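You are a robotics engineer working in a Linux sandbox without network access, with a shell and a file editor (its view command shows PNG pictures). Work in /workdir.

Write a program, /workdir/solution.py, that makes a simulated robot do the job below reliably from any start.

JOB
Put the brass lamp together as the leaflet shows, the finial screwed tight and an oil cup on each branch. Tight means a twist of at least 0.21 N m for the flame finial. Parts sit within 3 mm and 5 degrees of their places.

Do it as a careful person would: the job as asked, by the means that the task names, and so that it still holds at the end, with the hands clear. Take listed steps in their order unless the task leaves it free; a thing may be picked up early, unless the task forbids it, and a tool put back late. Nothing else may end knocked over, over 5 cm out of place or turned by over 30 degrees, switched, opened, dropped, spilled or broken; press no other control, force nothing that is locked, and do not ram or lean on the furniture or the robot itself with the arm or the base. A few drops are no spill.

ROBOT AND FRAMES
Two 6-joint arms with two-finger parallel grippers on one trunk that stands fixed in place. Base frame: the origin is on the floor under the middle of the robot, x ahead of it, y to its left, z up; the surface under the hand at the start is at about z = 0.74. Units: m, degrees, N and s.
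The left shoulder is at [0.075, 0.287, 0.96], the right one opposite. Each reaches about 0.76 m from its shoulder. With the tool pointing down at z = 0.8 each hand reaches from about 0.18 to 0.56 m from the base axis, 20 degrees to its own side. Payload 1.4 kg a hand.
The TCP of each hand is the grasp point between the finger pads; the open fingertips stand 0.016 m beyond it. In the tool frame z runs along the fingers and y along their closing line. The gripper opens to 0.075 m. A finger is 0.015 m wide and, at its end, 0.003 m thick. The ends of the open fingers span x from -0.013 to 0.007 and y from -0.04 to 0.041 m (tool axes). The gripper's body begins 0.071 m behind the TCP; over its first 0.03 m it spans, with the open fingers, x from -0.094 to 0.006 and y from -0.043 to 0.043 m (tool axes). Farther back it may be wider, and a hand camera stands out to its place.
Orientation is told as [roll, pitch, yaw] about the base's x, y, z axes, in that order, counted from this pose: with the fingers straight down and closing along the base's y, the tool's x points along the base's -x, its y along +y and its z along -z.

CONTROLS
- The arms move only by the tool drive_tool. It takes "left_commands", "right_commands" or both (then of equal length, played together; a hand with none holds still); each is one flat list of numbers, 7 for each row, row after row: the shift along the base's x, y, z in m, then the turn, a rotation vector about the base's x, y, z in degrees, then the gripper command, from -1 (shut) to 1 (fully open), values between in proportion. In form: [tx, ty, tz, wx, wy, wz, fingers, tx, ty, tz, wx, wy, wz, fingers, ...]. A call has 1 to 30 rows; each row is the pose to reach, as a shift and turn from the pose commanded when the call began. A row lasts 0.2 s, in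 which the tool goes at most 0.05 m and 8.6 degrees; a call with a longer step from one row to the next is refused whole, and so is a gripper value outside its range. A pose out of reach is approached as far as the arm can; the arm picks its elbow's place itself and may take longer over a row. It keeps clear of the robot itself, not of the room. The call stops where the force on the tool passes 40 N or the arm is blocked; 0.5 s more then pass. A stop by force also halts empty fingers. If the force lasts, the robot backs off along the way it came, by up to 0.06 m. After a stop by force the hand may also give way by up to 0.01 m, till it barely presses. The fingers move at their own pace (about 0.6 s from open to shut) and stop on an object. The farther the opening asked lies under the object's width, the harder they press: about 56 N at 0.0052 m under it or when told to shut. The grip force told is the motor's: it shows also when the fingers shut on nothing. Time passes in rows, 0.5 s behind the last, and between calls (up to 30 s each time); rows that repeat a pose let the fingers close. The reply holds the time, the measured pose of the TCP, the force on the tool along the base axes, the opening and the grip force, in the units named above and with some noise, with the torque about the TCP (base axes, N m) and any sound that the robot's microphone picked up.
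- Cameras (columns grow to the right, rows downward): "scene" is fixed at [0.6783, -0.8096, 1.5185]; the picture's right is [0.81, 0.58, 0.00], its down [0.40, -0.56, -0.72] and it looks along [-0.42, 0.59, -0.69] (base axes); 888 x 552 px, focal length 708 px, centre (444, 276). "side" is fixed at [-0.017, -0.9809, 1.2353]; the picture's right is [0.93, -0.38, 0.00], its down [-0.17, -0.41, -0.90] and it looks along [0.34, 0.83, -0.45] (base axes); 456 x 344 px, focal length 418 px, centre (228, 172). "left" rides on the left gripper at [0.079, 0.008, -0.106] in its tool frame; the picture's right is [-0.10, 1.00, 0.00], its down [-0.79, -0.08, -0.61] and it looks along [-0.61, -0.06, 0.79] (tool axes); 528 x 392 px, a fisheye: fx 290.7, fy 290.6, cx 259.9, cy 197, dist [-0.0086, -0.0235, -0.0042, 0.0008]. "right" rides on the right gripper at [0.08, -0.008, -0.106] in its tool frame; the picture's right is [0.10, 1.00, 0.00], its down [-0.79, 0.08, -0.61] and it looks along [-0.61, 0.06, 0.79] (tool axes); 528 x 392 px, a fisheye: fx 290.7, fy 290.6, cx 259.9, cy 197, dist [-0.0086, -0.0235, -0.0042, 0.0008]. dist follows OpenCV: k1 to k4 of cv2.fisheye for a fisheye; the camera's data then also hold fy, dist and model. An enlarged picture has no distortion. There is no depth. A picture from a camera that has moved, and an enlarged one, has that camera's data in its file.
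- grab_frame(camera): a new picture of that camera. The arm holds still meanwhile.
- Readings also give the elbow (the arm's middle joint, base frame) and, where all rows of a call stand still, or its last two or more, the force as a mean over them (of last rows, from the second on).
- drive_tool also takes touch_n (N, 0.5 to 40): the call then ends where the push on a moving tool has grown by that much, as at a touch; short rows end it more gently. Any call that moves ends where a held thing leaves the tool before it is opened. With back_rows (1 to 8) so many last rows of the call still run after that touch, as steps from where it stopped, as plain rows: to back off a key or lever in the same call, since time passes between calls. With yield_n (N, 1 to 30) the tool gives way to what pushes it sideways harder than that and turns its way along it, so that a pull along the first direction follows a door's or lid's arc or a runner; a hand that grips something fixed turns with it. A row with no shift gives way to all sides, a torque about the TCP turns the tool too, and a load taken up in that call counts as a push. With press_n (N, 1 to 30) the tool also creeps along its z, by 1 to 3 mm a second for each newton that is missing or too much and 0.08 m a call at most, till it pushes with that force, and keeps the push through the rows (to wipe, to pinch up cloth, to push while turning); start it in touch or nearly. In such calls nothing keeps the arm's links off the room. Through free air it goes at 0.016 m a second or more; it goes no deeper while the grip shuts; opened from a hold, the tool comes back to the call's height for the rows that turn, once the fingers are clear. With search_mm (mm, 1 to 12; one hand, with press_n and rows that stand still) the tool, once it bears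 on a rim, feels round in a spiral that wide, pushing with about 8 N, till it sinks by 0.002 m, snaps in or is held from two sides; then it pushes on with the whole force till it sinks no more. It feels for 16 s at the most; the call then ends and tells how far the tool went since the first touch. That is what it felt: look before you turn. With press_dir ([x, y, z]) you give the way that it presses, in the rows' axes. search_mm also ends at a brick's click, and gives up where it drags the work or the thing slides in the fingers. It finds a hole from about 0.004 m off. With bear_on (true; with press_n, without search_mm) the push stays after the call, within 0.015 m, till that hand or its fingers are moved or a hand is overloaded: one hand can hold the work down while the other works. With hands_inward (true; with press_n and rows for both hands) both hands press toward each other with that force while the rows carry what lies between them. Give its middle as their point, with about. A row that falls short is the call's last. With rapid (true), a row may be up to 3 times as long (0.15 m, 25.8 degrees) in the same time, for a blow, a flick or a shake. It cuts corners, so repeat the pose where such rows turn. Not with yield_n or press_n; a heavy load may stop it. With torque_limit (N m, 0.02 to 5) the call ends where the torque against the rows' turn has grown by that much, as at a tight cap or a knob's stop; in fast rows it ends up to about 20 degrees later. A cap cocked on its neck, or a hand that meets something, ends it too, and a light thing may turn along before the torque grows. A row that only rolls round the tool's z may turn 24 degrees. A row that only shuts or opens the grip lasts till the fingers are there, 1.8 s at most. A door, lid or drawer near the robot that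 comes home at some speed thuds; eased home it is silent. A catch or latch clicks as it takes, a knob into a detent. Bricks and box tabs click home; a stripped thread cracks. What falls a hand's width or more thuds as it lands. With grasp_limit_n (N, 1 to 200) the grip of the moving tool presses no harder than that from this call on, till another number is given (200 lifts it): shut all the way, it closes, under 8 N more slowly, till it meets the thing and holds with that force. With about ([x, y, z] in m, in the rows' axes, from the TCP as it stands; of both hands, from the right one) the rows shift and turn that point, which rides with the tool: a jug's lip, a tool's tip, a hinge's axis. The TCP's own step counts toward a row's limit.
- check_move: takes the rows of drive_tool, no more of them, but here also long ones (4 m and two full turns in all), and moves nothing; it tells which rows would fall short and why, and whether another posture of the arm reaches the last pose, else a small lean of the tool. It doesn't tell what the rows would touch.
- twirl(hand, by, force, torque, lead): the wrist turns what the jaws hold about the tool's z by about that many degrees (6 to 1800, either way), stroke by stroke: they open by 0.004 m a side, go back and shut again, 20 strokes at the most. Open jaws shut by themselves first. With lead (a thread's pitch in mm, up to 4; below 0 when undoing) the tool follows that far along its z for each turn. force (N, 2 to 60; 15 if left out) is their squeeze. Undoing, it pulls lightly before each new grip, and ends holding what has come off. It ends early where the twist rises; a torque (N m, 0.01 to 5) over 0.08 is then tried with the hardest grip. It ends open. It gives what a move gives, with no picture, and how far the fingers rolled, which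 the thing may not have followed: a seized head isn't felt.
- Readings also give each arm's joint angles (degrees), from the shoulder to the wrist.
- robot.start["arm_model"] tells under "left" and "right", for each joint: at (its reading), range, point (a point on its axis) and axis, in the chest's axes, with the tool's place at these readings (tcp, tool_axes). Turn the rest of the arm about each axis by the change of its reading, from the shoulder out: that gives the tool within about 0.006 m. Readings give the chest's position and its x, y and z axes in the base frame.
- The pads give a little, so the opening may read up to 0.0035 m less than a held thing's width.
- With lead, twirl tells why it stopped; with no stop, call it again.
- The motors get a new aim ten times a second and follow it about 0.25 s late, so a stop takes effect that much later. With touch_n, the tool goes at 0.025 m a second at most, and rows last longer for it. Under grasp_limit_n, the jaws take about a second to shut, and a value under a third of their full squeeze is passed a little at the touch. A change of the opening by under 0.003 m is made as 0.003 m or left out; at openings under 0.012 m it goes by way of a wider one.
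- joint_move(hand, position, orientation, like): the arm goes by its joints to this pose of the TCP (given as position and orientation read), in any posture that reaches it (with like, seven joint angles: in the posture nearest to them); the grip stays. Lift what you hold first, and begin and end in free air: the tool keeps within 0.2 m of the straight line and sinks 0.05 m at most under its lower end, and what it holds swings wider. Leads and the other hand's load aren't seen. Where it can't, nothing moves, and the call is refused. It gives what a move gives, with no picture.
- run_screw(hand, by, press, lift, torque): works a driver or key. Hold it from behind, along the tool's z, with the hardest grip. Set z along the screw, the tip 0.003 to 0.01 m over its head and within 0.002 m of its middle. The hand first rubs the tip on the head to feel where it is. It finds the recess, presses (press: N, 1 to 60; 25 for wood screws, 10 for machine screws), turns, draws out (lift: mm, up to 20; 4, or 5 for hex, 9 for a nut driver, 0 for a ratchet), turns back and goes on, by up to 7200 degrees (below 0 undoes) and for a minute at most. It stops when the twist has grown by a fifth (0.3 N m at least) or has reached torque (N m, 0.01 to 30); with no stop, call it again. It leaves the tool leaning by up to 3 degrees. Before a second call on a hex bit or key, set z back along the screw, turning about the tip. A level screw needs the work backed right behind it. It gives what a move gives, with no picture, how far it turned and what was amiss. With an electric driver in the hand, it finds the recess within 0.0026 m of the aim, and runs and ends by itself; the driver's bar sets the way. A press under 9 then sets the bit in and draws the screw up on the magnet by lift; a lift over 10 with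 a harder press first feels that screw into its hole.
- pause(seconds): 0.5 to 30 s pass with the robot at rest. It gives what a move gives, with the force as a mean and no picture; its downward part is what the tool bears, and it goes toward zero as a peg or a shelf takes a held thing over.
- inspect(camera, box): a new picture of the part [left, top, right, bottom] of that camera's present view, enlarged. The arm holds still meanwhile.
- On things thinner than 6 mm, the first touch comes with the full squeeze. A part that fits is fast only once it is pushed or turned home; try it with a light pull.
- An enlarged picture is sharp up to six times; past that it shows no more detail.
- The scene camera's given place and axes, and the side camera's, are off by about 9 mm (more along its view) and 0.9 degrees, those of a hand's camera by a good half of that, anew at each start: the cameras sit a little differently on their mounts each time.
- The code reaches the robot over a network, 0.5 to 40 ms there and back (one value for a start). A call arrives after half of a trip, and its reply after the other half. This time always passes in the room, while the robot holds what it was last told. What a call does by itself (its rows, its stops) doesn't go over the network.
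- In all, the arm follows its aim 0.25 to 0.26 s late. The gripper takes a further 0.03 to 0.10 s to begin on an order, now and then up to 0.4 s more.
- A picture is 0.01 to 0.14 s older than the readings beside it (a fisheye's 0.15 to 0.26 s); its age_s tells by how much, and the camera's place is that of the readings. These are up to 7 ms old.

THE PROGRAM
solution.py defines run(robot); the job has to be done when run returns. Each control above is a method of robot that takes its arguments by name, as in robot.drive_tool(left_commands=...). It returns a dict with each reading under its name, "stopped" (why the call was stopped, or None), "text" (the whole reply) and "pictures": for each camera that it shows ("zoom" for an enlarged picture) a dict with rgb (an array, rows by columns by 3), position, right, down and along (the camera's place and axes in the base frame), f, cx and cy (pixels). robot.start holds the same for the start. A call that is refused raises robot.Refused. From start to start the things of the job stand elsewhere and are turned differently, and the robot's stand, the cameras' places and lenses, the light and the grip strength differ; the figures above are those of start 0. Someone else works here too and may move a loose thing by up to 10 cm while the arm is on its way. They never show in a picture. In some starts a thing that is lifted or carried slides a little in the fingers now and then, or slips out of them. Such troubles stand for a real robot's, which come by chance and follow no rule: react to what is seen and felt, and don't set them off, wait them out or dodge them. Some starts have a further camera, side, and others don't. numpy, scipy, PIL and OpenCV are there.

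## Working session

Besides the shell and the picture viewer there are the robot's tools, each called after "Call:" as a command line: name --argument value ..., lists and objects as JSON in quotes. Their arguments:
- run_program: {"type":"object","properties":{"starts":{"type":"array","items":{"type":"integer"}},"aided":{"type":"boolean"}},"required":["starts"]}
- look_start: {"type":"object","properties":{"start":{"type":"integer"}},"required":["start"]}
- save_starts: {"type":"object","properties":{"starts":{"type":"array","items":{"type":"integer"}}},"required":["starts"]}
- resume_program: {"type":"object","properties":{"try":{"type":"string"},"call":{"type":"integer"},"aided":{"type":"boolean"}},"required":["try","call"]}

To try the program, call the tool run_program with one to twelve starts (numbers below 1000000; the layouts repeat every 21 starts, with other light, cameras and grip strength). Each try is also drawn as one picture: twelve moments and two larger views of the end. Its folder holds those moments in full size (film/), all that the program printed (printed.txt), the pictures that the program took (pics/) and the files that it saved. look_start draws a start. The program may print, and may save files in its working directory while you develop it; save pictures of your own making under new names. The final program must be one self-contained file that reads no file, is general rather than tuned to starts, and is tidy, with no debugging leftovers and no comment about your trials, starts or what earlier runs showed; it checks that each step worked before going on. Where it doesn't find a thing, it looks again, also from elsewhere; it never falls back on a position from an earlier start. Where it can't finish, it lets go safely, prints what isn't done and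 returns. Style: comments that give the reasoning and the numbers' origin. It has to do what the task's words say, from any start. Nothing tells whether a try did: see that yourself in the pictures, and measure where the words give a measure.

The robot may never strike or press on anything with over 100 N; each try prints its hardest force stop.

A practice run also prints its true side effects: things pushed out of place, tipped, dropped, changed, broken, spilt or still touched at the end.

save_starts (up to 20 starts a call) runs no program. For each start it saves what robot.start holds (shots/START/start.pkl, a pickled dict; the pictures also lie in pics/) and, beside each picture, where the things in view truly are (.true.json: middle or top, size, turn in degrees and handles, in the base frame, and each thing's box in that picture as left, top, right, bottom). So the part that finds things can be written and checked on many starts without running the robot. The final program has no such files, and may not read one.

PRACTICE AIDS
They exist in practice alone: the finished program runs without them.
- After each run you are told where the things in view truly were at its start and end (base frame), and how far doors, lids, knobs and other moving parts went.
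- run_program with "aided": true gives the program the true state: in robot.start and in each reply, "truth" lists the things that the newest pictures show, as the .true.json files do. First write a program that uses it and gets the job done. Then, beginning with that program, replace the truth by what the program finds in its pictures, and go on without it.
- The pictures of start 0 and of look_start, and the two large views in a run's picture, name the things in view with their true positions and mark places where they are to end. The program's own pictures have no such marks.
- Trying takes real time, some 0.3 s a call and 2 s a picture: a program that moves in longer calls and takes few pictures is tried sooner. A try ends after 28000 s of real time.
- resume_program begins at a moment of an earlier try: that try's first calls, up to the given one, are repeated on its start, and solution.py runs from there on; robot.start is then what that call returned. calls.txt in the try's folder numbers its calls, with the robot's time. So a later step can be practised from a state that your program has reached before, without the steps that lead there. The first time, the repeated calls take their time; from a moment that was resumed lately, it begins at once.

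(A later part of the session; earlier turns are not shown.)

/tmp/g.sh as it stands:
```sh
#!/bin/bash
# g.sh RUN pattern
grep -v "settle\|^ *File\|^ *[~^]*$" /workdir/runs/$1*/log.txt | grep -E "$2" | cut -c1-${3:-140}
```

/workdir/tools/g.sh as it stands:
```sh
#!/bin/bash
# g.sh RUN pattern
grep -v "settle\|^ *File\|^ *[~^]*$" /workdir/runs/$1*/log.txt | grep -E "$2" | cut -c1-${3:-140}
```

```bash
cd /workdir; for s in 21 23 26 28; do echo "== $s"; tools/g.sh 025_start$s "AUDIT|FOUND|SURVEY|MISSING|fixture|SHORT|END"; done
```

```text
== 21
  21 SURVEY scene 0
  22 FOUND foot scene ok d [-0.5 -6.2  0.5] yaw 0 up [-0.  0.  1.] true [0. 0. 1.]
  23 FOUND dish scene ok d [ 0.4 -8.4  0. ] yaw 0 up [-0.  0.  1.] true [0. 0. 1.]
  24 FOUND finial scene ok d [ 1.  -7.5 -0.7] yaw 0 up [ 0.2  0.9 -0.2] true [ 0.   1.  -0.2]
  26 FOUND ring scene ok d [ 0.  -9.7  0. ] yaw 0 up [0. 0. 1.] true [0. 0. 1.]
  27 FOUND branch scene ok d [-1.6 -9.9  0.9] yaw -0 up [ 0.1  1.  -0. ] true [0.1 1.  0. ]
  28 FOUND branch scene ok d [-2.1 -8.6  0.7] yaw -0 up [ 0.1  1.  -0. ] true [0.1 1.  0. ]
  29 FOUND cup scene ok d [-1.  -8.4 -0. ] yaw 0 up [ 0. -0.  1.] true [0. 0. 1.]
  30 FOUND branch scene ok d [-2.3 -9.1  0.6] yaw -0 up [ 0.1  1.  -0. ] true [0.1 1.  0. ]
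  31 FOUND cup scene ok d [-2.  -9.3  0. ] yaw 0 up [-0.  0.  1.] true [0. 0. 1.]
  32 FOUND cup scene ok d [-2.  -8.1  0. ] yaw 0 up [ 0. -0.  1.] true [0. 0. 1.]
  33 FOUND cup scene ok d [ 0.7 -8.6  0. ] yaw -0 up [-0.  0.  1.] true [0. 0. 1.]
  34 FOUND stout scene ok d [ -0.  -10.3  -0. ] yaw 0 up [-0.  0.  1.] true [0. 0. 1.]
  35 FOUND branch scene ok d [-1.2 -8.5  0.4] yaw 0 up [-0.4  0.   0.9] true [-0.4  0.   0.9]
  36 FOUND slim scene ok d [-0.9 -9.3  0. ] yaw -0 up [-0. -0.  1.] true [0. 0. 1.]
  37 FOUND bead scene ok d [  0.5 -10.8   0. ] yaw -0 up [0. 0. 1.] true [0. 0. 1.]
  38 SURVEY side 5
  39 FOUND bowl side ok d [-5.2 -1.1  0. ] yaw -0 up [0. 0. 1.] true [0. 0. 1.]
  43 SURVEY left 5
  43 fixture leaflet 1.3 [56.2 16.8 74. ] 8.0
  43 FOUND leaflet left at [57.  14.8 74. ] 4
  43 fixture block 0.54 [ 34.6 -34.8  74. ] 0.0
  43 FOUND block left at [ 35.2 -34.2  74. ] -1
  49 SURVEY right 5
  53 AUDIT foot ok d [-1.2 -0.3  0.7] yaw -0 up [-0.  0.  1.] true [0. 0. 1.]
  53 AUDIT dish ok d [-2.4 -0.2  0. ] yaw 0 up [-0.  0.  1.] true [0. 0. 1.]
  53 AUDIT stout ok d [-2.  -0.4 -0. ] yaw 0 up [-0.  0.  1.] true [0. 0. 1.]
  53 AUDIT ring ok d [-2.  -0.2  0. ] yaw 0 up [0. 0. 1.] true [0. 0. 1.]
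  53 AUDIT slim ok d [-2.3  0.3 -0. ] yaw 0 up [-0.  0.  1.] true [0. 0. 1.]
  53 AUDIT branch ok d [-3.6 -0.4  0.6] yaw 0 up [0.1 1.  0. ] true [0.1 1.  0. ]
  53 AUDIT branch ok d [-3.5  1.   0.4] yaw -0 up [0.1 1.  0. ] true [0.1 1.  0. ]
  53 AUDIT branch ok d [-3.4  0.3  0.6] yaw 0 up [ 0.1  1.  -0. ] true [0.1 1.  0. ]
  53 AUDIT branch ok d [-2.3  0.9  0.3] yaw 0 up [-0.4  0.   0.9] true [-0.4  0.   0.9]
  53 AUDIT bowl ok d [-2.  -0.8 -0.2] yaw -0 up [0. 0. 1.] true [0. 0. 1.]
  53 AUDIT bead ok d [-1.6 -0.3  0. ] yaw -0 up [0. 0. 1.] true [0. 0. 1.]
  53 AUDIT finial ok d [-1.9  1.1 -0.6] yaw 0 up [ 0.2  0.9 -0.2] true [ 0.   1.  -0.2]
  53 AUDIT cup ok d [-1.2  0.9 -0. ] yaw 0 up [ 0. -0.  1.] true [0. 0. 1.]
  53 AUDIT cup ok d [-3.3  0.2  0. ] yaw 0 up [-0.  0.  1.] true [0. 0. 1.]
  53 AUDIT cup ok d [-2.3  1.2 -0. ] yaw 0 up [ 0. -0.  1.] true [0. 0. 1.]
  53 AUDIT cup ok d [-0.3  0.5  0. ] yaw 0 up [0. 0. 1.] true [0. 0. 1.]
  53 AUDIT leaflet at [57.1 14.9 74. ] 4
  53 AUDIT block at [ 35.3 -34.2  74. ] -1
  53 END 14.16 62.86 190
== 23
  21 SURVEY scene 0
  22 FOUND cup scene ok d [ 8.2  3.5 -0. ] yaw 1 up [-0. -0.  1.] true [0. 0. 1.]
  23 FOUND dish scene ok d [ 8.8  0.5 -0. ] yaw 0 up [-0.  0.  1.] true [0. 0. 1.]
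  24 FOUND foot scene ok d [10.9  0.3  0.5] yaw 0 up [-0.  0.  1.] true [0. 0. 1.]
  27 FOUND ring scene ok d [ 7.2 -1.1  0. ] yaw -0 up [-0. -0.  1.] true [0. 0. 1.]
  28 FOUND cup scene ok d [ 7.5  1.4 -0. ] yaw 1 up [-0. -0.  1.] true [0. 0. 1.]
  29 FOUND bead scene ok d [ 6.7 -1.6  0. ] yaw 0 up [-0.  0.  1.] true [0. 0. 1.]
  30 FOUND stout scene ok d [ 6.7 -2.  -0. ] yaw 0 up [-0.  0.  1.] true [0. 0. 1.]
  31 FOUND cup scene ok d [13.1  2.7 -0. ] yaw 1 up [-0. -0.  1.] true [0. 0. 1.]
  32 FOUND finial scene ok d [6.9 1.9 1.1] yaw 1 up [ 0.2  1.  -0.1] true [ 0.   1.  -0.2]
  33 FOUND slim scene ok d [ 7.9 -2.2 -0. ] yaw 0 up [ 0. -0.  1.] true [0. 0. 1.]
  34 SURVEY side 5
  35 FOUND bowl side ok d [8.7 6.1 0. ] yaw -0 up [-0. -0.  1.] true [0. 0. 1.]
  36 FOUND branch side ok d [ 8.1  4.3 -0. ] yaw 0 up [ 0.1  1.  -0. ] true [0.1 1.  0. ]
  37 FOUND branch side ok d [7.3 8.5 0.2] yaw 0 up [0.1 1.  0. ] true [0.1 1.  0. ]
  38 FOUND branch side ok d [ 7.8 10.2  0.1] yaw -0 up [ 0.1  1.  -0. ] true [0.1 1.  0. ]
  44 SURVEY left 5
  44 fixture leaflet 1.1 [70.6 34.8 74. ] 0.0
  44 FOUND leaflet left at [68.7 32.8 74. ] -1
  44 fixture block 0.74 [ 51.4 -12.   74. ] -9.0
  44 FOUND block left at [ 51.7 -12.3  74. ] -6
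  45 FOUND cup left ok d [9.8 6.  0. ] yaw -0 up [ 0. -0.  1.] true [0. 0. 1.]
  46 FOUND branch left ok d [10.4  5.   0.3] yaw 0 up [0.1 1.  0. ] true [0.1 1.  0. ]
  52 SURVEY right 5
  56 AUDIT foot ok d [5.1 2.6 0.7] yaw 0 up [-0.  0.  1.] true [0. 0. 1.]
  56 AUDIT dish ok d [4.7 2.1 0.3] yaw -0 up [0. 0. 1.] true [0. 0. 1.]
  56 AUDIT stout ok d [ 3.9  1.1 -0. ] yaw -0 up [-0.  0.  1.] true [0. 0. 1.]
  56 AUDIT ring ok d [4.9 1.9 0.1] yaw -0 up [-0. -0.  1.] true [0. 0. 1.]
  56 AUDIT slim ok d [ 4.9  0.7 -0. ] yaw 0 up [-0. -0.  1.] true [0. 0. 1.]
  56 AUDIT branch ok d [ 5.8  2.5 -0.3] yaw -0 up [ 0.1  1.  -0. ] true [0.1 1.  0. ]
  56 AUDIT branch ok d [ 6.8  3.  -1.4] yaw -0 up [ 0.1  1.  -0. ] true [0.1 1.  0. ]
  56 AUDIT branch ok d [5.2 8.3 0.2] yaw -0 up [ 0.1  1.  -0. ] true [0.1 1.  0. ]
  56 AUDIT branch ok d [7.4 5.6 0. ] yaw -0 up [0.1 1.  0. ] true [0.1 1.  0. ]
  56 AUDIT bowl ok d [ 5.7  6.6 -0.1] yaw 0 up [-0.  0.  1.] true [0. 0. 1.]
  56 AUDIT bead ok d [4.2 1.5 0. ] yaw 0 up [-0.  0.  1.] true [0. 0. 1.]
  56 AUDIT finial ok d [ 4.7  2.5 -0.7] yaw 1 up [ 0.2  1.  -0.2] true [ 0.   1.  -0.2]
  56 AUDIT cup ok d [ 5.   2.8 -0.1] yaw 1 up [ 0. -0.  1.] true [0. 0. 1.]
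  56 AUDIT cup ok d [5.  3.5 0. ] yaw 1 up [-0. -0.  1.] true [0. 0. 1.]
  56 AUDIT cup ok d [9.7 4.1 0. ] yaw 1 up [-0. -0.  1.] true [0. 0. 1.]
  56 AUDIT cup ok d [ 6.8  6.7 -0. ] yaw -0 up [ 0. -0.  1.] true [0. 0. 1.]
  56 AUDIT leaflet at [68.5 32.7 74. ] -1
  56 AUDIT block at [ 51.4 -12.3  74. ] -6
  56 END 17.93 70.18 170
== 26
  21 SURVEY scene 0
  22 FOUND foot scene ok d [-5.2  5.9  0.5] yaw 0 up [ 0. -0.  1.] true [0. 0. 1.]
  23 FOUND stout scene ok d [-6.1  3.7 -0. ] yaw -0 up [0. 0. 1.] true [0. 0. 1.]
  24 FOUND bowl scene ok d [ 3.  10.4 -0. ] yaw 1 up [-0. -0.  1.] true [0. 0. 1.]
  25 FOUND finial scene ok d [-3.   5.8  1. ] yaw 2 up [ 0.2  1.  -0.2] true [ 0.   1.  -0.2]
  26 FOUND dish scene ok d [-2.3  6.1  0. ] yaw -0 up [0. 0. 1.] true [0. 0. 1.]
  28 FOUND branch scene ok d [-1.4  7.5  0.3] yaw -0 up [-0.4 -0.   0.9] true [-0.4  0.   0.9]
  29 FOUND bead scene ok d [-3.3  7.5  0. ] yaw -0 up [0. 0. 1.] true [0. 0. 1.]
  31 SURVEY side 5
  32 FOUND cup side ok d [ 2.9  3.  -0. ] yaw 1 up [-0.  0.  1.] true [0. 0. 1.]
  33 FOUND ring side ok d [0.6 5.4 0.1] yaw -0 up [-0. -0.  1.] true [0. 0. 1.]
  34 FOUND slim side ok d [0.7 4.9 0. ] yaw 0 up [-0.  0.  1.] true [0. 0. 1.]
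  35 FOUND cup side ok d [ 2.6 13.7 -0. ] yaw -1 up [-0. -0.  1.] true [0. 0. 1.]
  36 FOUND branch side ok d [0.2 9.6 0.4] yaw 2 up [ 0.1  1.  -0. ] true [0.1 1.  0. ]
  37 FOUND branch side ok d [ 0.5 10.2  0.4] yaw -0 up [0.1 0.  1. ] true [0.1 0.  1. ]
  38 FOUND cup side ok d [ 3.7  5.5 -0. ] yaw -0 up [-0.  0.  1.] true [0. 0. 1.]
  39 FOUND cup side ok d [ 1.5  9.6 -0. ] yaw -0 up [ 0. -0.  1.] true [0. 0. 1.]
  40 FOUND branch side ok d [0.4 8.1 0.7] yaw 0 up [ 0.1  1.  -0. ] true [0.1 1.  0. ]
  44 SURVEY left 5
  44 fixture leaflet 0.94 [70.6 31.2 74. ] 8.0
  44 FOUND leaflet left at [71.3 31.6 74. ] 5
  44 fixture block 0.63 [50.2 -8.4 74. ] 0.0
  44 FOUND block left at [50.7 -8.3 74. ] 1
  50 SURVEY right 5
  54 AUDIT foot ok d [ 3.  -0.9  0.7] yaw -0 up [-0.  0.  1.] true [0. 0. 1.]
  54 AUDIT dish ok d [ 3.5 -0.9 -0. ] yaw -0 up [0. 0. 1.] true [0. 0. 1.]
  54 AUDIT stout ok d [ 3.  -2.5 -0. ] yaw -0 up [0. 0. 1.] true [0. 0. 1.]
  54 AUDIT ring ok d [1.9 0.7 0. ] yaw -0 up [ 0. -0.  1.] true [0. 0. 1.]
  54 AUDIT slim ok d [ 2.1 -0.3  0. ] yaw 0 up [-0.  0.  1.] true [0. 0. 1.]
  54 AUDIT branch ok d [ 3.1 -0.4  1.1] yaw -0 up [-0.4 -0.   0.9] true [-0.4  0.   0.9]
  54 AUDIT branch ok d [ 4.5 -1.4 -0.9] yaw 1 up [ 0.1  1.  -0. ] true [0.1 1.  0. ]
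  54 AUDIT branch ok d [2.1 4.8 0.4] yaw -0 up [0.1 0.  1. ] true [0.1 0.  1. ]
  54 AUDIT branch ok d [2.1 3.1 0.6] yaw 1 up [ 0.1  1.  -0. ] true [0.1 1.  0. ]
  54 AUDIT bowl ok d [ 9.4  3.8 -0.1] yaw 0 up [-0. -0.  1.] true [0. 0. 1.]
  54 AUDIT bead ok d [3.  0.5 0. ] yaw -0 up [0. 0. 1.] true [0. 0. 1.]
  54 AUDIT finial ok d [ 2.6 -0.5  0. ] yaw 2 up [ 0.2  1.  -0.2] true [ 0.   1.  -0.2]
  54 AUDIT cup ok d [ 3.8  0.9 -0. ] yaw 0 up [0. 0. 1.] true [0. 0. 1.]
  54 AUDIT cup ok d [ 4.2  8.4 -0. ] yaw -1 up [-0. -0.  1.] true [0. 0. 1.]
  54 AUDIT cup ok d [ 5.1  0.4 -0. ] yaw -0 up [-0.  0.  1.] true [0. 0. 1.]
  54 AUDIT cup ok d [ 3.3  5.  -0. ] yaw -0 up [ 0. -0.  1.] true [0. 0. 1.]
  54 AUDIT leaflet at [71.3 31.3 74. ] 6
  54 AUDIT block at [51.  -8.7 74. ] 1
  54 END 15.36 62.49 163
== 28
  21 SURVEY scene 0
  22 FOUND cup scene ok d [-2.6 17.   0. ] yaw -1 up [ 0. -0.  1.] true [0. 0. 1.]
  23 FOUND cup scene ok d [ 0.8 13.4 -0. ] yaw -1 up [ 0. -0.  1.] true [0. 0. 1.]
  25 FOUND stout scene ok d [-7.6 18.7  0. ] yaw -0 up [-0. -0.  1.] true [0. 0. 1.]
  27 FOUND finial scene ok d [-2.9 18.8  0.3] yaw 0 up [ 0.3  0.9 -0.2] true [ 0.   1.  -0.2]
  28 FOUND bead scene ok d [-7.2 22.3 -0. ] yaw 0 up [-0.  0.  1.] true [0. 0. 1.]
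  30 FOUND branch scene ok d [ 2.8 -0.4  2.9] yaw 1 up [0.1 1.  0. ] true [0.1 1.  0. ]
  31 FOUND cup scene ok d [ 4.7 -1.6  0.1] yaw -0 up [-0.  0.  1.] true [0. 0. 1.]
  32 FOUND branch scene ok d [-1.9  1.3  2.1] yaw -0 up [ 0.1  1.  -0. ] true [0.1 1.  0. ]
  33 FOUND branch scene ok d [-8.3 15.4  0. ] yaw 1 up [ 0.  1. -0.] true [0.1 1.  0. ]
  35 FOUND cup scene ok d [-4.4  5.3  0. ] yaw 1 up [ 0. -0.  1.] true [0. 0. 1.]
  36 FOUND branch scene ok d [-5.7  4.6  0.5] yaw -0 up [0. 1. 0.] true [0.1 1.  0. ]
  37 FOUND slim scene ok d [-8.6 24.4  0. ] yaw -0 up [-0. -0.  1.] true [0. 0. 1.]
  40 SURVEY side 2
  40 MISSING slim side [35.  44.2 76.5]
  40 MISSING branch side [32.7 17.9 74.8]
  40 MISSING branch side [ 30.4 -20.4  74.8]
  40 MISSING bead side [40.7 38.9 74.7]
  40 MISSING finial side [51.2 37.  74.9]
  40 MISSING cup side [30.7 -1.5 75.4]
  40 MISSING cup side [57.   7.5 75.4]
  40 MISSING cup side [ 67.7 -19.7  75.4]
  40 MISSING cup side [ 39.3 -18.9  75.4]
  41 FOUND cup side WRONG branch d [ 90.5 -35.9   6. ] yaw -88 up [ 0. -0.  1.] true [0.1 1.  0. ]
  42 FOUND branch side WRONG foot d [-31.2  33.9 -12.2] yaw 0 up [0.1 1.  0. ] true [0. 0. 1.]
  44 FOUND finial side WRONG dish d [69.1 67.2 -0.5] yaw 0 up [ 0.2  1.  -0.2] true [0. 0. 1.]
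  46 FOUND bead side WRONG finial d [-27.4 -60.2  -2.1] yaw -166 up [-0.  0.  1.] true [ 0.   1.  -0.2]
  47 FOUND slim side WRONG bead d [ 22.4 -35.5  18. ] yaw 0 up [ 0. -0.  1.] true [0. 0. 1.]
  49 FOUND cup side WRONG cup d [-2.3 52.8  0. ] yaw -26 up [-0. -0.  1.] true [0. 0. 1.]
  50 FOUND cup side WRONG cup d [ 109.1 -136.8    0. ] yaw -1 up [ 0. -0.  1.] true [0. 0. 1.]
  51 FOUND dish side WRONG cup d [58.1 34.4 -4. ] yaw -36 up [-0.  0.  1.] true [0. 0. 1.]
  59 SURVEY left 3
  59 MISSING dish left [64.5 10.9 75. ]
  59 MISSING slim left [45.7 33.8 76.5]
  59 MISSING bead left [51.1 29.6 74.7]
  59 MISSING finial left [62.  27.7 75. ]
  59 MISSING cup left [ 49.9 -31.8  75.4]
  59 MISSING cup left [ 40.9 -13.4  75.4]
  59 fixture leaflet 0.94 [67.  20.4 74. ] 0.0
  59 FOUND leaflet left at [67.9 19.7 74. ] -1
  59 fixture block 0.62 [ 50.2 -18.   74. ] 0.0
  59 FOUND block left at [ 49.1 -15.3  74. ] 12
  60 FOUND foot left ok d [-8.2  5.6  0.6] yaw -0 up [-0. -0.  1.] true [0. 0. 1.]
  61 FOUND dish left ok d [-8.5  6.2  0. ] yaw -0 up [-0. -0.  1.] true [0. 0. 1.]
  62 FOUND bowl left ok d [-2.5 11.6 -0.1] yaw -1 up [-0. -0.  1.] true [0. 0. 1.]
  63 FOUND ring left ok d [-9.1  6.8  0.1] yaw 0 up [0. 0. 1.] true [0. 0. 1.]
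  64 FOUND cup left ok d [-4.3  7.4  0. ] yaw 0 up [-0. -0.  1.] true [0. 0. 1.]
  65 FOUND cup left ok d [-7.2  7.2  0. ] yaw 1 up [-0. -0.  1.] true [0. 0. 1.]
  66 FOUND cup left ok d [-5.6  8.8 -0. ] yaw -0 up [-0. -0.  1.] true [0. 0. 1.]
  67 FOUND branch left ok d [-7.4  6.2  0.5] yaw 0 up [0.1 1.  0. ] true [0.1 1.  0. ]
  69 FOUND finial left ok d [-9.3  7.5 -0.4] yaw -1 up [ 0.2  0.9 -0.2] true [ 0.   1.  -0.2]
  70 FOUND bead left ok d [-9.8  7.1  0. ] yaw -0 up [-0. -0.  1.] true [0. 0. 1.]
  77 SURVEY right 5
  77 MISSING cup right [ 80.7 -32.8  75.4]
  79 FOUND slim right ok d [-2.6  2.1 -0. ] yaw 0 up [ 0. -0.  1.] true [0. 0. 1.]
  83 SURVEY scene 5
  84 FOUND cup scene ok d [ 6.2 -4.4  0.1] yaw 0 up [-0.  0.  1.] true [0. 0. 1.]
  88 AUDIT foot ok d [-3.1 -0.5  0.8] yaw -0 up [-0. -0.  1.] true [0. 0. 1.]
  88 AUDIT dish ok d [-3.5 -0.2 -0.2] yaw 0 up [-0.  0.  1.] true [0. 0. 1.]
  88 AUDIT stout ok d [-4.4 -1.4 -0. ] yaw 0 up [0. 0. 1.] true [0. 0. 1.]
  88 AUDIT ring ok d [-4.5 -0.9  0.1] yaw 0 up [0. 0. 1.] true [0. 0. 1.]
  88 AUDIT slim ok d [-1.7  1.9 -0. ] yaw 0 up [ 0. -0.  1.] true [0. 0. 1.]
  88 AUDIT branch ok d [ 1.1 -1.3 -1.2] yaw 0 up [0.1 1.  0. ] true [0.1 1.  0. ]
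  88 AUDIT branch ok d [-0.3 -2.9 -0.9] yaw 1 up [ 0.1  1.  -0. ] true [0.1 1.  0. ]
  88 AUDIT branch WRONG foot d [-20.8  33.2 -12.5] yaw 0 up [0. 1. 0.] true [0. 0. 1.]
  88 AUDIT branch ok d [-1.5 -1.6  0.4] yaw 0 up [0.1 1.  0. ] true [0.1 1.  0. ]
  88 AUDIT bowl ok d [1.2 4.3 0.1] yaw -0 up [ 0. -0.  1.] true [0. 0. 1.]
  88 AUDIT bead ok d [-5.5 -0.3  0.1] yaw -0 up [-0. -0.  1.] true [0. 0. 1.]
  88 AUDIT finial ok d [-5.   0.3 -0.3] yaw -1 up [ 0.2  0.9 -0.2] true [ 0.   1.  -0.2]
  88 AUDIT cup ok d [ 1.1 -0.4  0. ] yaw 0 up [-0.  0.  1.] true [0. 0. 1.]
  88 AUDIT cup ok d [-0.7  1.6 -0. ] yaw -0 up [-0.  0.  1.] true [0. 0. 1.]
  88 AUDIT cup ok d [ 6.2 -4.4  0.1] yaw 0 up [-0.  0.  1.] true [0. 0. 1.]
  88 AUDIT cup ok d [-1.4 -0.3 -0. ] yaw 1 up [-0. -0.  1.] true [0. 0. 1.]
  88 AUDIT leaflet at [68.7 19.2 74. ] -2
  88 AUDIT block at [ 49.6 -15.4  74. ] 12
  88 END 37.91 116.2 200
```

```bash
cd /workdir/src; cat finding.py bench.py
```

```text
from moves import *


# --- Finding things ------------------------------------------------------------------------------------------

AREA = np.array([[0.15, -0.85], [0.9, 0.85]])       # the part of the table that is searched
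BAND = 0.004        # m: the strip round an outline that tells what a thing stands against


def on_level(view, px, height=0.0):
    """Where the rays of the pixels come down to that height over the table."""
    C = view.camera.T
    d = view.rays(px) @ C[:3, :3].T
    return C[:3, 3] + d * ((TABLE + height - C[2, 3]) / np.minimum(d[..., 2], -0.05))[..., None]


def pixels(view, points):
    return view.project(apply(inv(view.camera.T), points))


def sample(image, px):
    """The image's values at the pixels; outside it, zero."""
    x, y = np.moveaxis(np.rint(px).astype(int), -1, 0)
    h, w = image.shape
    return image[np.clip(y, 0, h - 1), np.clip(x, 0, w - 1)] * ((x >= 0) & (x < w) & (y >= 0) & (y < h))


def tints(rgb):
    """How brassy, how red and how light a colour is, as logarithms, so that light and cast only shift them."""
    return np.stack([brassiness(rgb), np.log((rgb[..., 0] + 5) / (rgb[..., 1] + 5)), np.log(rgb[..., 1] + 5)])


class Chart:
    """What a picture shows where, going by its colours against those of the table."""

    def __init__(self, bench, view, table=None):
        self.bench, self.view = bench, view
        colours = tints(view.level(0))
        if table is None:
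            X = np.array([(x, y, TABLE) for x in np.arange(0.33, 0.65, 0.01) for y in np.arange(-0.6, 0.6, 0.01)])
            px = pixels(view, X[~bench.screen(view.camera)(view.camera.T[:3, 3], X)])
            found = np.array([sample(c, px) for c in colours])
            table = np.median(np.c_[found[:, found[2] > 3], [0.08, 0.3, 4]], axis=1)
        self.table = table
        yellow, red, light = colours - table[:, None, None]
        # Measured against the table: brass is 0.6 yellower, the block 0.15 yellower and as much less red.
        self.brass, self.white = yellow > 0.3, (light > 0.55) & (yellow < 0.2)
        self.wood = np.clip(np.minimum(2 * yellow, yellow - red), -0.1, 0.3) * ~self.brass * ~self.white

    def open(self, step, margin=0.0025):
        """The pixels whose rays reach the table clear of the arms and of all things found, tried at every step-th."""
        view = self.view
        X = on_level(view, np.stack(np.meshgrid(np.arange(0, view.w, step), np.arange(0, view.h, step)), -1) + step // 2)
        free = ((X[..., :2] > AREA[0]) & (X[..., :2] < AREA[1])).all(-1)
        hidden = self.bench.screen(view.camera, self.bench.loose('block')[0], margin=margin)
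        free[free] = np.concatenate([~hidden(view.camera.T[:3, 3], part) for part in np.array_split(X[free], 16)])
        return np.repeat(np.repeat(free, step, 0), step, 1)[:view.h, :view.w]


def stencils(kind):
    """Groups of points on and round the block or the leaflet, each with the colour it should or should not have."""
    def patch(xs, ys, z):
        return np.array([(x, y, z) for x in xs for y in ys]) / 1000

    if kind == 'block':
        across, along = np.linspace(-36, 36, 4), np.linspace(-82, 82, 7)
        return [(patch(across, along, 18), 'wood', 4)] + [(patch(*side, 9), 'wood', -1) for s in (1, -1)
                                                          for side in (([62 * s], along), (across, [108 * s]))]
    lean, along, up = turn([0, 1, 0], 30), np.linspace(-190, 190, 9), (20, 50, 90)
    return [(np.vstack([patch([0], along, z) for z in (20, 70, 140, 210, 280)]) @ lean.T, 'white', 1.5),
            (patch([-20], along, 0), 'white', -0.7), (patch([0], along, 20) @ lean.T, 'white', 0.5),
            *((np.vstack([patch([0], [232 * s], z) for z in up]) @ lean.T, 'white', -0.25) for s in (1, -1))]


def find_fixture(bench, chart, thing):
    """Try the block or the leaflet at all places and turns, and fit its edges at the best few."""
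    view, free = chart.view, chart.open(6, 0.0005)
    places = np.array([(x, y, TABLE) for x in np.arange(0.25, 0.9, 0.012) for y in np.arange(-0.6, 0.6, 0.012)])
    poses = pose(turn(UP, np.arange(-90, 90, 9.0) / (1 if thing.kind == 'block' else 2.25))[:, None], places).reshape(-1, 4, 4)
    for count in (1, 99):       # the first group alone sorts out most
        score = 0
        for points, colour, weight in stencils(thing.kind)[:count]:
            image = getattr(chart, colour) * free
            score = score + weight * np.concatenate([sample(image, pixels(view, apply(part, points))).mean(1)
                                                     for part in np.array_split(poses, 40)])
        poses = poses[np.argsort(-score)[:4000]]
    starts = [poses[0]]
    for T in poses[:300]:
        if len(starts) < 3 and all(norm(T[:3, 3] - S[:3, 3]) > 0.025 for S in starts):
            starts.append(T)
    log('fixture', thing.kind, score.max(), poses[0][:3, 3] * 100, heading(poses[0][:3, 0]))  # DEV
    return settle_on(bench, view, [(thing, T, resting(0.008, 4), 0) for T in starts], 0.55)


def settle_on(bench, view, guesses, need):
    """Fit each guess (thing, pose, doubt, bonus) and keep the best, if it is good enough."""
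    best, before = (need, None), [(thing, thing.T) for thing, *_ in guesses]
    for thing, T, cov, bonus in guesses:
        thing.frame.put(T, cov)
        # The guess is made from this very picture, so the camera's own doubt matters only for the table's place.
        table = bench.belief.spread(thing.frame, view.camera, T[:3, 3])
        trace = Trace(view, view.camera.T, thing.shape, T, table, bench.screen(view.camera, thing))
        if trace.refine((0.012, 0.006, 0.003) if thing.kind in FIXTURES else (0.005, 0.003)) > need - 0.25:
            trace.refine((0.002, 0.001))
        if trace.share > 0.45 and trace.worth + bonus > best[0]:
            best = trace.worth + bonus, thing, trace, cov
        log('      guess', thing.kind, T[2, :3], heading(T[:3, 0]), bonus, trace.worth, trace.share)  # DEV
    for thing, T in before:
        thing.frame.put(T, resting(0.01, 10))
    if best[1]:
        _, thing, trace, cov = best
        show(trace, thing.kind + '!', 0)  # DEV
        thing.frame.put(trace.guess, cov + resting(0.1, 0))
        bench.accept(trace, thing.frame)
        thing.lost = False
        DEV.found(bench, thing, view)  # DEV
    return bool(best[1])


def identify(bench, chart, at):
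    """Tell which lost part makes the brass round a point of an enlarged picture, by its outline, and place it."""
    view, found = chart.view, []
    scale = norm(at - view.camera.T[:3, 3]) / view.f / 0.0012        # shrunk to 1.2 mm a pixel
    image = cv2.resize((2 * chart.brass - 1).astype(np.float32) * chart.open(6), None, fx=scale, fy=scale, interpolation=cv2.INTER_AREA)
    pad, middle = 70, pixels(view, at)
    image, band = np.pad(image, pad), np.ones((2 * int(BAND / 0.0012) + 1,) * 2, np.uint8)
    for kind in {thing.kind for thing in bench.things if thing.lost} - set(FIXTURES):
        thing = min((t for t in bench.things if t.lost and t.kind == kind), key=lambda t: norm(t.centre - at))
        shape, mine = thing.shape, []
        for rest in RESTS[kind] + FALLEN.get(kind, []) * thing.seen:
            period = 360 if abs(rest[0][2]) < 1 or kind in LYING else SYMMETRY.get(kind, 1)
            for R in turn(UP, np.arange(0, period, 12.0)):
                height = apply(laid(kind, rest, R, at), shape.centre)[2] - TABLE
                px = pixels(view, apply(laid(kind, rest, R, on_level(view, middle, height)), shape.pts)) * scale
                corner = px.min(0) - len(band)
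                px = ((px - corner) * 16).astype(np.int32)
                inside = np.zeros(px.max(0)[::-1] // 16 + len(band), np.uint8)
                for hull in shape.hulls:
                    cv2.fillConvexPoly(inside, cv2.convexHull(px[hull]), 1, cv2.LINE_8, 4)
                around = cv2.dilate(inside, band) - inside
                if all(np.less(inside.shape, image.shape)):
                    kernel = (inside / inside.sum() - 0.6 * around / around.sum()).astype(np.float32)
                    _, score, _, place = cv2.minMaxLoc(cv2.matchTemplate(image, kernel, cv2.TM_CCORR))
                    place = on_level(view, middle + (np.array(place) - pad - corner) / scale, height)
                    loose = rest != UPRIGHT
                    cov = resting(0.003, 6 * (period > 1)) + doubt(0.0015, 5) * loose
                    mine.append((thing, laid(kind, rest, R, place), cov, 0.3 * (score - 1.5)))
        found += sorted(mine, key=lambda guess: -guess[3])[:8]
    found = sorted(found, key=lambda guess: -guess[3])[:16]
    return settle_on(bench, view, [guess for guess in found if guess[3] > max(found[0][3] - 0.1, -0.22)], 0.62)


def review(bench, chart):
    """Give up as lost any loose part that should show in the picture and does not."""
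    view = chart.view
    for thing in bench.things:
        if not (thing.lost or thing.fitted or thing.kind in FIXTURES or thing.frame.parent):
            X = thing.skin()[::10]
            px = pixels(view, X)
            shown = sample(view.rgb.max(2), px) > 0
            shown[shown] = ~bench.screen(view.camera, thing, margin=0.004)(view.camera.T[:3, 3], X[shown])
            thing.lost = shown.mean() > 0.6 and sample(chart.brass, px[shown]).mean() < 0.3
            if thing.lost: log('MISSING', thing.kind, view.name, thing.centre * 100)  # DEV


def survey(bench, camera):
    """Look for all lost things in one camera's view."""
    view = bench.snap(camera)
    known = [thing for thing in bench.things if not thing.lost and thing.kind not in FIXTURES]
    marks = 0
    for thing in sorted(known, key=lambda t: (t.kind != 'foot', -t.shape.radius)):     # these correct the camera
        marks += marks < 5 and bool(bench.measure(view, thing, need=0.65))
    log('SURVEY', camera, marks)  # DEV
    chart = Chart(bench, view)
    if marks > 1:
        review(bench, chart)
    if camera in SIDES: DEV.keep(bench, view)  # DEV
    for kind in FIXTURES:
        thing = bench.loose(kind)[0]
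        if thing.lost and camera in SIDES:
            find_fixture(bench, chart, thing)
    left = chart.brass & chart.open(3)
    for _ in range(30):
        count, labels, stats, middles = cv2.connectedComponentsWithStats(left.astype(np.uint8))
        at = on_level(view, middles, 0.012)
        size = norm(at - view.camera.T[:3, 3]) / view.f
        area = stats[:, 4] * size ** 2 * (np.arange(count) > 0)
        k = area.argmax()
        if area[k] < 0.00015 or not any(t.lost and t.kind not in FIXTURES for t in bench.things):
            return
        blob = labels == k
        around = (cv2.dilate(blob.astype(np.uint8), np.ones((9, 9))) > 0) & ~blob
        # Brass with white all round it is printed on the leaflet, or lies beyond the table.
        zoom = chart.white[around].mean() < 0.5 and bench.snap(camera, at[k], norm(stats[k, 2:4]) * size[k] / 2 + 0.012)
        log('   blob', at[k] * 100, area[k] * 1e6, bool(zoom))  # DEV
        if zoom and DEV.dump: DEV.keep(bench, zoom, chart.table, at[k])  # DEV
        if zoom and identify(bench, Chart(bench, zoom, chart.table), at[k]):
            x, y = np.nonzero(left.T)
            left[y, x] = ~bench.screen(view.camera, bench.loose('block')[0], margin=0.0025)(
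                view.camera.T[:3, 3], on_level(view, np.column_stack([x, y])))
        else:
            left &= ~blob


# Poses of the left hand from which its camera overlooks the table: x, y, azimuth and tilt. They are
# 0.28 m over the table, so 0.06 m over the rod, and at the right they are mirrored.
LOOKOUTS = [(0.32, 0.13, -20, 15), (0.31, 0.45, 30, 12), (0.46, 0.2, 0, 22), (0.45, 0.47, 15, 20), (0.24, 0.25, -50, 12)]


def look_from(bench, arm, x, y, azimuth, tilt):
    s = -MIRROR[arm.side]
    park(bench, bench.other(arm))
    arm.grip(0.075)
    travel(bench, arm, pose(tilted(azimuth * s, tilt), [x, y * s, 1.02]))
    survey(bench, arm.side)


def find_all(bench):
    """Find whatever is lost: in the fixed cameras' views, then from ever more places with the hands' cameras."""
    def lost():
        return [thing for thing in bench.things if thing.lost]

    if lost():
        for arm in bench.arms:
            park(bench, arm)
    looks = [lambda name=name: survey(bench, name) for name in bench.fixed]
    arms = sorted(bench.arms, key=lambda arm: sum(norm(SHOULDER[arm.side] - thing.centre) for thing in lost()))
    looks += [lambda arm=arm, place=place: look_from(bench, arm, *place) for place in LOOKOUTS for arm in arms]
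    for look in looks + looks[:len(bench.fixed)]:
        if lost():
            look()
    if lost():
        raise Trouble('not found: ' + ', '.join(thing.kind for thing in lost()))


def get_ready(bench):
    """Raise the hands, calibrate their cameras, and find all things. Till then the hands keep above the rod."""
    kinds = ['foot', *ORDER, *FIXTURES]
    bench.things = [Thing(bench, kind, pose(p=[0.45, 0, 0]), resting(0.1, 0)) for kind in kinds]
    for arm in bench.arms:
        lean = turn(np.cross(arm.T[:3, 3] - SHOULDER[arm.side], UP), 15)
        arm.follow([pose(lean @ arm.T[:3, :3], [*arm.T[:2, 3], 1.02])])
    bench.clutter = np.array([(x, y, TABLE + ROD) for x in np.arange(0.2, 0.8, 0.02) for y in np.arange(-0.7, 0.7, 0.02)])
    for arm in bench.arms:
        park(bench, arm)
    for arm in bench.arms:
        bench.calibrate(arm)
    for name in bench.fixed:
        survey(bench, name)
    for arm in bench.arms:
        look_from(bench, arm, *LOOKOUTS[0])
    find_all(bench)
    bench.loose('foot')[0].fitted, bench.clutter = True, np.zeros((0, 3))
    for thing in bench.things:
        thing.seen = True
    bench.ground = ConvexHull([thing.centre[:2] for thing in bench.things if thing.kind not in FIXTURES]).equations
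from space import *


# --- The parts, the cameras, and looking at the one with the other -------------------------------------------

# How each kind can rest on the table: the upward direction in its own axes and the height of its origin (mm).
UPRIGHT = ((0, 0, 1), 0)
RESTS = {kind: [UPRIGHT] for kind in ('foot', 'dish', 'stout', 'ring', 'slim', 'bowl', 'bead', 'cup')}
RESTS['branch'] = [((0.06, 1, 0), 6.6), ((0.06, -1, 0), 6.6), ((-0.36, 0, 0.93), 17), ((0.06, 0, 1), 17)]
RESTS['finial'] = [((0.22, 0.954, -0.2), 14.8), ((-0.22, 0.954, -0.2), 14.8)]
PUT_WAYS = {'branch': 3, 'finial': 1}    # how many of these are steady enough to put a part down in
LYING, TEETER = ('branch', 'finial'), doubt(0.0007, 2)      # these rest less surely than on a flat foot
ROUND = ('foot', 'dish', 'stout', 'slim', 'bead')     # these look alike however they are turned
SYMMETRY = {'ring': 90, 'bowl': 72, 'cup': 72}        # and these after so many degrees
# How a part may come to lie after a fall, worked out from its shape.
FALLEN = {'dish': [((0, 0, -1), 20)], 'bowl': [((0, 0, -1), 26)], 'ring': [((0, 0, -1), 18), ((1, 0, 0), 29)],
          'stout': [((1, 0, 0), 19.4), ((0.9, 0, 0.45), 9.5), ((0.9, 0, -0.45), 27.4)], 'slim': [((1, 0, 0), 13.2)],
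          'bead': [((1, 0, 0), 14.9)], 'cup': [((0, 0, -1), 28), ((0.95, 0, 0.31), 12)], 'finial': [UPRIGHT, ((0, 0.98, -0.2), 13)]}
FIXTURES = ('leaflet', 'block')


def laid(kind, rest, R, place):
    """Poses of a part at rest in one of its ways, turned by R, with its middle over a place on the table."""
    up, height = unit(rest[0]), rest[1] / 1000
    R = R @ rot(unit(np.cross(up, UP) + [1e-9, 0, 0]) * np.radians(angle(up, UP)))
    return pose(R, (place - R @ SHAPE[kind].centre) * [1, 1, 0] + [0, 0, TABLE + height])


def resting(shift, degrees):
    """Doubt of a thing that lies on a level face: free to slide and to turn, but not to rise or lean."""
    return doubt([shift, shift, 0.0002], [0.15, 0.15, degrees])


class Thing:
    """A part of the lamp: loose on the table, held by an arm, or fitted to another part."""

    def __init__(self, bench, kind, T, cov):
        self.kind, self.shape = kind, SHAPE[kind]
        self.fitted, self.seen, self.lost = False, False, True
        self.failures = []
        self.frame = Frame(bench.belief, T, cov)
        self.shapes = [self.shape, SHAPE['rod']] if kind == 'foot' else [self.shape]

    @property
    def T(self):
        return self.frame.T

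    @property
    def centre(self):
        return apply(self.T, self.shape.centre)

    def skin(self):
        return apply(self.T, np.vstack([shape.skin() for shape in self.shapes]))

    def failed(self, arm, grips):
        """A cost for the grips that are like one that has failed with this arm."""
        cost = np.zeros(len(grips))
        for who, G in self.failures:
            apart = norm(grips[:, :3, :3].reshape(-1, 9) - G[:3, :3].ravel()) + norm(grips[:, :3, 3] - G[:3, 3]) / 0.03
            cost += (who is arm) * 1.2 * np.exp(-apart / 0.6)
        return cost

    def load(self):
        """A thinned-out skin, in the axes of the hand that holds the thing."""
        points = self.shape.skin()
        return apply(self.frame.local, points[::len(points) // 80 + 1])


class Bench:
    """The robot, and all that it knows of the table."""

    def __init__(self, robot):
        self.robot, self.belief = robot, Belief()
        self.things, self.clutter = [], np.zeros((0, 3))
        self.arms = [Arm(self, side) for side in SIDES]
        self.lenses = {name: View(picture) for name, picture in robot.start['pictures'].items()}
        self.cameras = {arm.side: arm.camera for arm in self.arms}
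        self.fixed = [name for name in self.lenses if name not in SIDES]
        for name in self.fixed:     # the task: off by about 9 mm and 0.9 degrees
            self.cameras[name] = Frame(self.belief, self.lenses[name].read, doubt(0.009, 0.8))

    def other(self, arm):
        return self.arms[arm is self.arms[0]]

    def fitted(self, kind):
        return [thing for thing in self.things if thing.kind == kind and thing.fitted]

    def loose(self, kind):
        return [thing for thing in self.things if thing.kind == kind and not thing.fitted]

    def note(self, reply):
        for arm in self.arms:
            arm.note(reply)
        return reply

    def snap(self, name, at=None, radius=0.0):
        """A camera's whole picture, or an enlarged one of a ball round a point; None if that is out of sight."""
        view = None
        if at is None:
            view = View(self.robot.grab_frame(camera=name)['pictures'][name])
        else:
            lens, P = self.lenses[name], apply(inv(self.cameras[name].T), at)
            middle, half = lens.project(P), max(radius / norm(P) * lens.f, lens.h / 12)
            if angle(P, UP) < 56 and (middle > 8).all() and (middle < [lens.w - 8, lens.h - 8]).all():
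                low, high = np.maximum(middle - half, 0), np.minimum(middle + half, [lens.w, lens.h])
                box = [int(v) for v in (*low, *high)]
                view = View(self.robot.inspect(camera=name, box=box)['pictures']['zoom'])
        if view:
            view.camera, view.name = self.cameras[name], name
        return view

    def screen(self, camera, but=None, fingers=True, arms=None, margin=0.0005):
        """A test of which points the arms, and the parts but one, hide from a camera."""
        solids = [(shape, inv(t.T), margin) for t in self.things if t is not but and not t.lost for shape in t.shapes]
        balls = [np.zeros((0, 4))]
        for arm in self.arms if arms is None else arms:
            centres, radii = arm.balls()
            own = camera is arm.camera
            if fingers:
                solids += [(SHAPE[name], inv(arm.T @ pose(p=[0, sign * arm.width / 2, 0])), margin + 0.001 * (not own))
                           for name, sign in (('finger', 1), ('thumb', -1))]
            solids.append((SHAPE['palm'], inv(arm.T), 0.0))
            if not own:
                balls.append(np.column_stack([centres, radii])[len(TIPS) + 16:])
        balls = np.vstack(balls)

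        def hidden(eye, X):
            ray, C = X - eye, balls[:, :3] - eye
            t = np.clip(ray @ C.T / (ray * ray).sum(1)[:, None], 0, 1)
            out = (norm(ray[:, None] * t[..., None] - C) < balls[:, 3]).any(1)
            for shape, back, grown in solids:
                if not out.all():
                    out[~out] = shape.hides(apply(back, eye), apply(back, X[~out]), grown)
            return out
        hidden.solids = [([k for k in SHAPE if SHAPE[k] is s][0], b, m) for s, b, m in solids]  # DEV
        return hidden

    def trace(self, view, thing, shape=None):
        """The thing's edges in a picture, as believed now."""
        cov = self.belief.spread(thing.frame, view.camera, thing.T[:3, 3])
        return Trace(view, view.camera.T, shape or thing.shape, thing.T, cov, self.screen(view.camera, thing))

    def accept(self, trace, frame):
        self.belief.learn(frame, trace.view.camera, trace.T, trace.A, trace.b)

    def measure(self, view, thing, shape=None, need=0.6):
        """Fit the thing in a picture and learn from it. True if it is there, False if not, None if hidden."""
        trace = self.trace(view, thing, shape) if view else None
        if not trace or not trace.draw() or trace.share < 0.2:
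            return None
        holder = thing.frame.parent if thing.frame.parent in self.arms else None
        before, best = self.belief.cov, None
        # The filter may be too sure: a part can slide or swing in the fingers. The wider the doubt that
        # a match needs, the better it has to be.
        for shift, degrees, toll in ((0, 0, 0), (0.002, 2, 0.08), (0.006, 8, 0.16), (0.006, 18, 0.18))[:3 + bool(holder)]:
            self.belief.cov, starts = before.copy(), []
            if shift:
                thing.frame.loosen(doubt(shift, degrees) if holder else resting(shift / 2, degrees * (thing.kind not in ROUND)))
                for arm in self.arms:
                    arm.loosen(doubt(shift / 2, shift * 110))
                if holder:
                    swings = [(1, 2)] + [(0, 1.2), (2, 1.2)] * (degrees > 10)
                    starts = [about(apply(holder.T, holder.pad), turn(holder.T[:3, axis], sign * k * degrees)) @ thing.T
                              for axis, k in swings for sign in (1, -1)]
            trace = self.trace(view, thing, shape).search(starts)
            show(trace, (thing.kind if shape is not SHAPE['tip'] else 'tip') + '+' * bool(shift), need + toll)  # DEV
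            if trace.worth - toll > (best[0] if best else need):
                best = trace.worth - toll, trace, self.belief.cov
            if best and best[0] > 0.74:
                break
        self.belief.cov = best[2] if best else before
        if best:
            self.accept(best[1], thing.frame)
        return bool(best)

    def calibrate(self, arm):
        """Find the camera's true seat on the hand from the outlines of the fingers, at two openings."""
        good = 0
        for opening in (0.03, 0.06):
            arm.grip(opening)
            for view in (self.snap(arm.side), self.snap(arm.side, apply(arm.T, [0, 0, -0.005]), 0.055)):
                cov = self.belief.spread(arm, arm.camera, arm.T[:3, 3])
                trace = Trace(view, arm.camera.T, jaws(arm.width), arm.T, cov, self.screen(arm.camera, fingers=False))
                ray = unit(arm.T[:3, 3] - arm.camera.T[:3, 3])
                trace = trace.search([] if good else [shifted(arm.T, ray * d) for d in (-0.008, 0.008)])
                show(trace, 'jaws', 0.7)  # DEV
                if trace.worth > 0.7:
                    self.accept(trace, arm)
                    good += 1
        return good >= 3
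```

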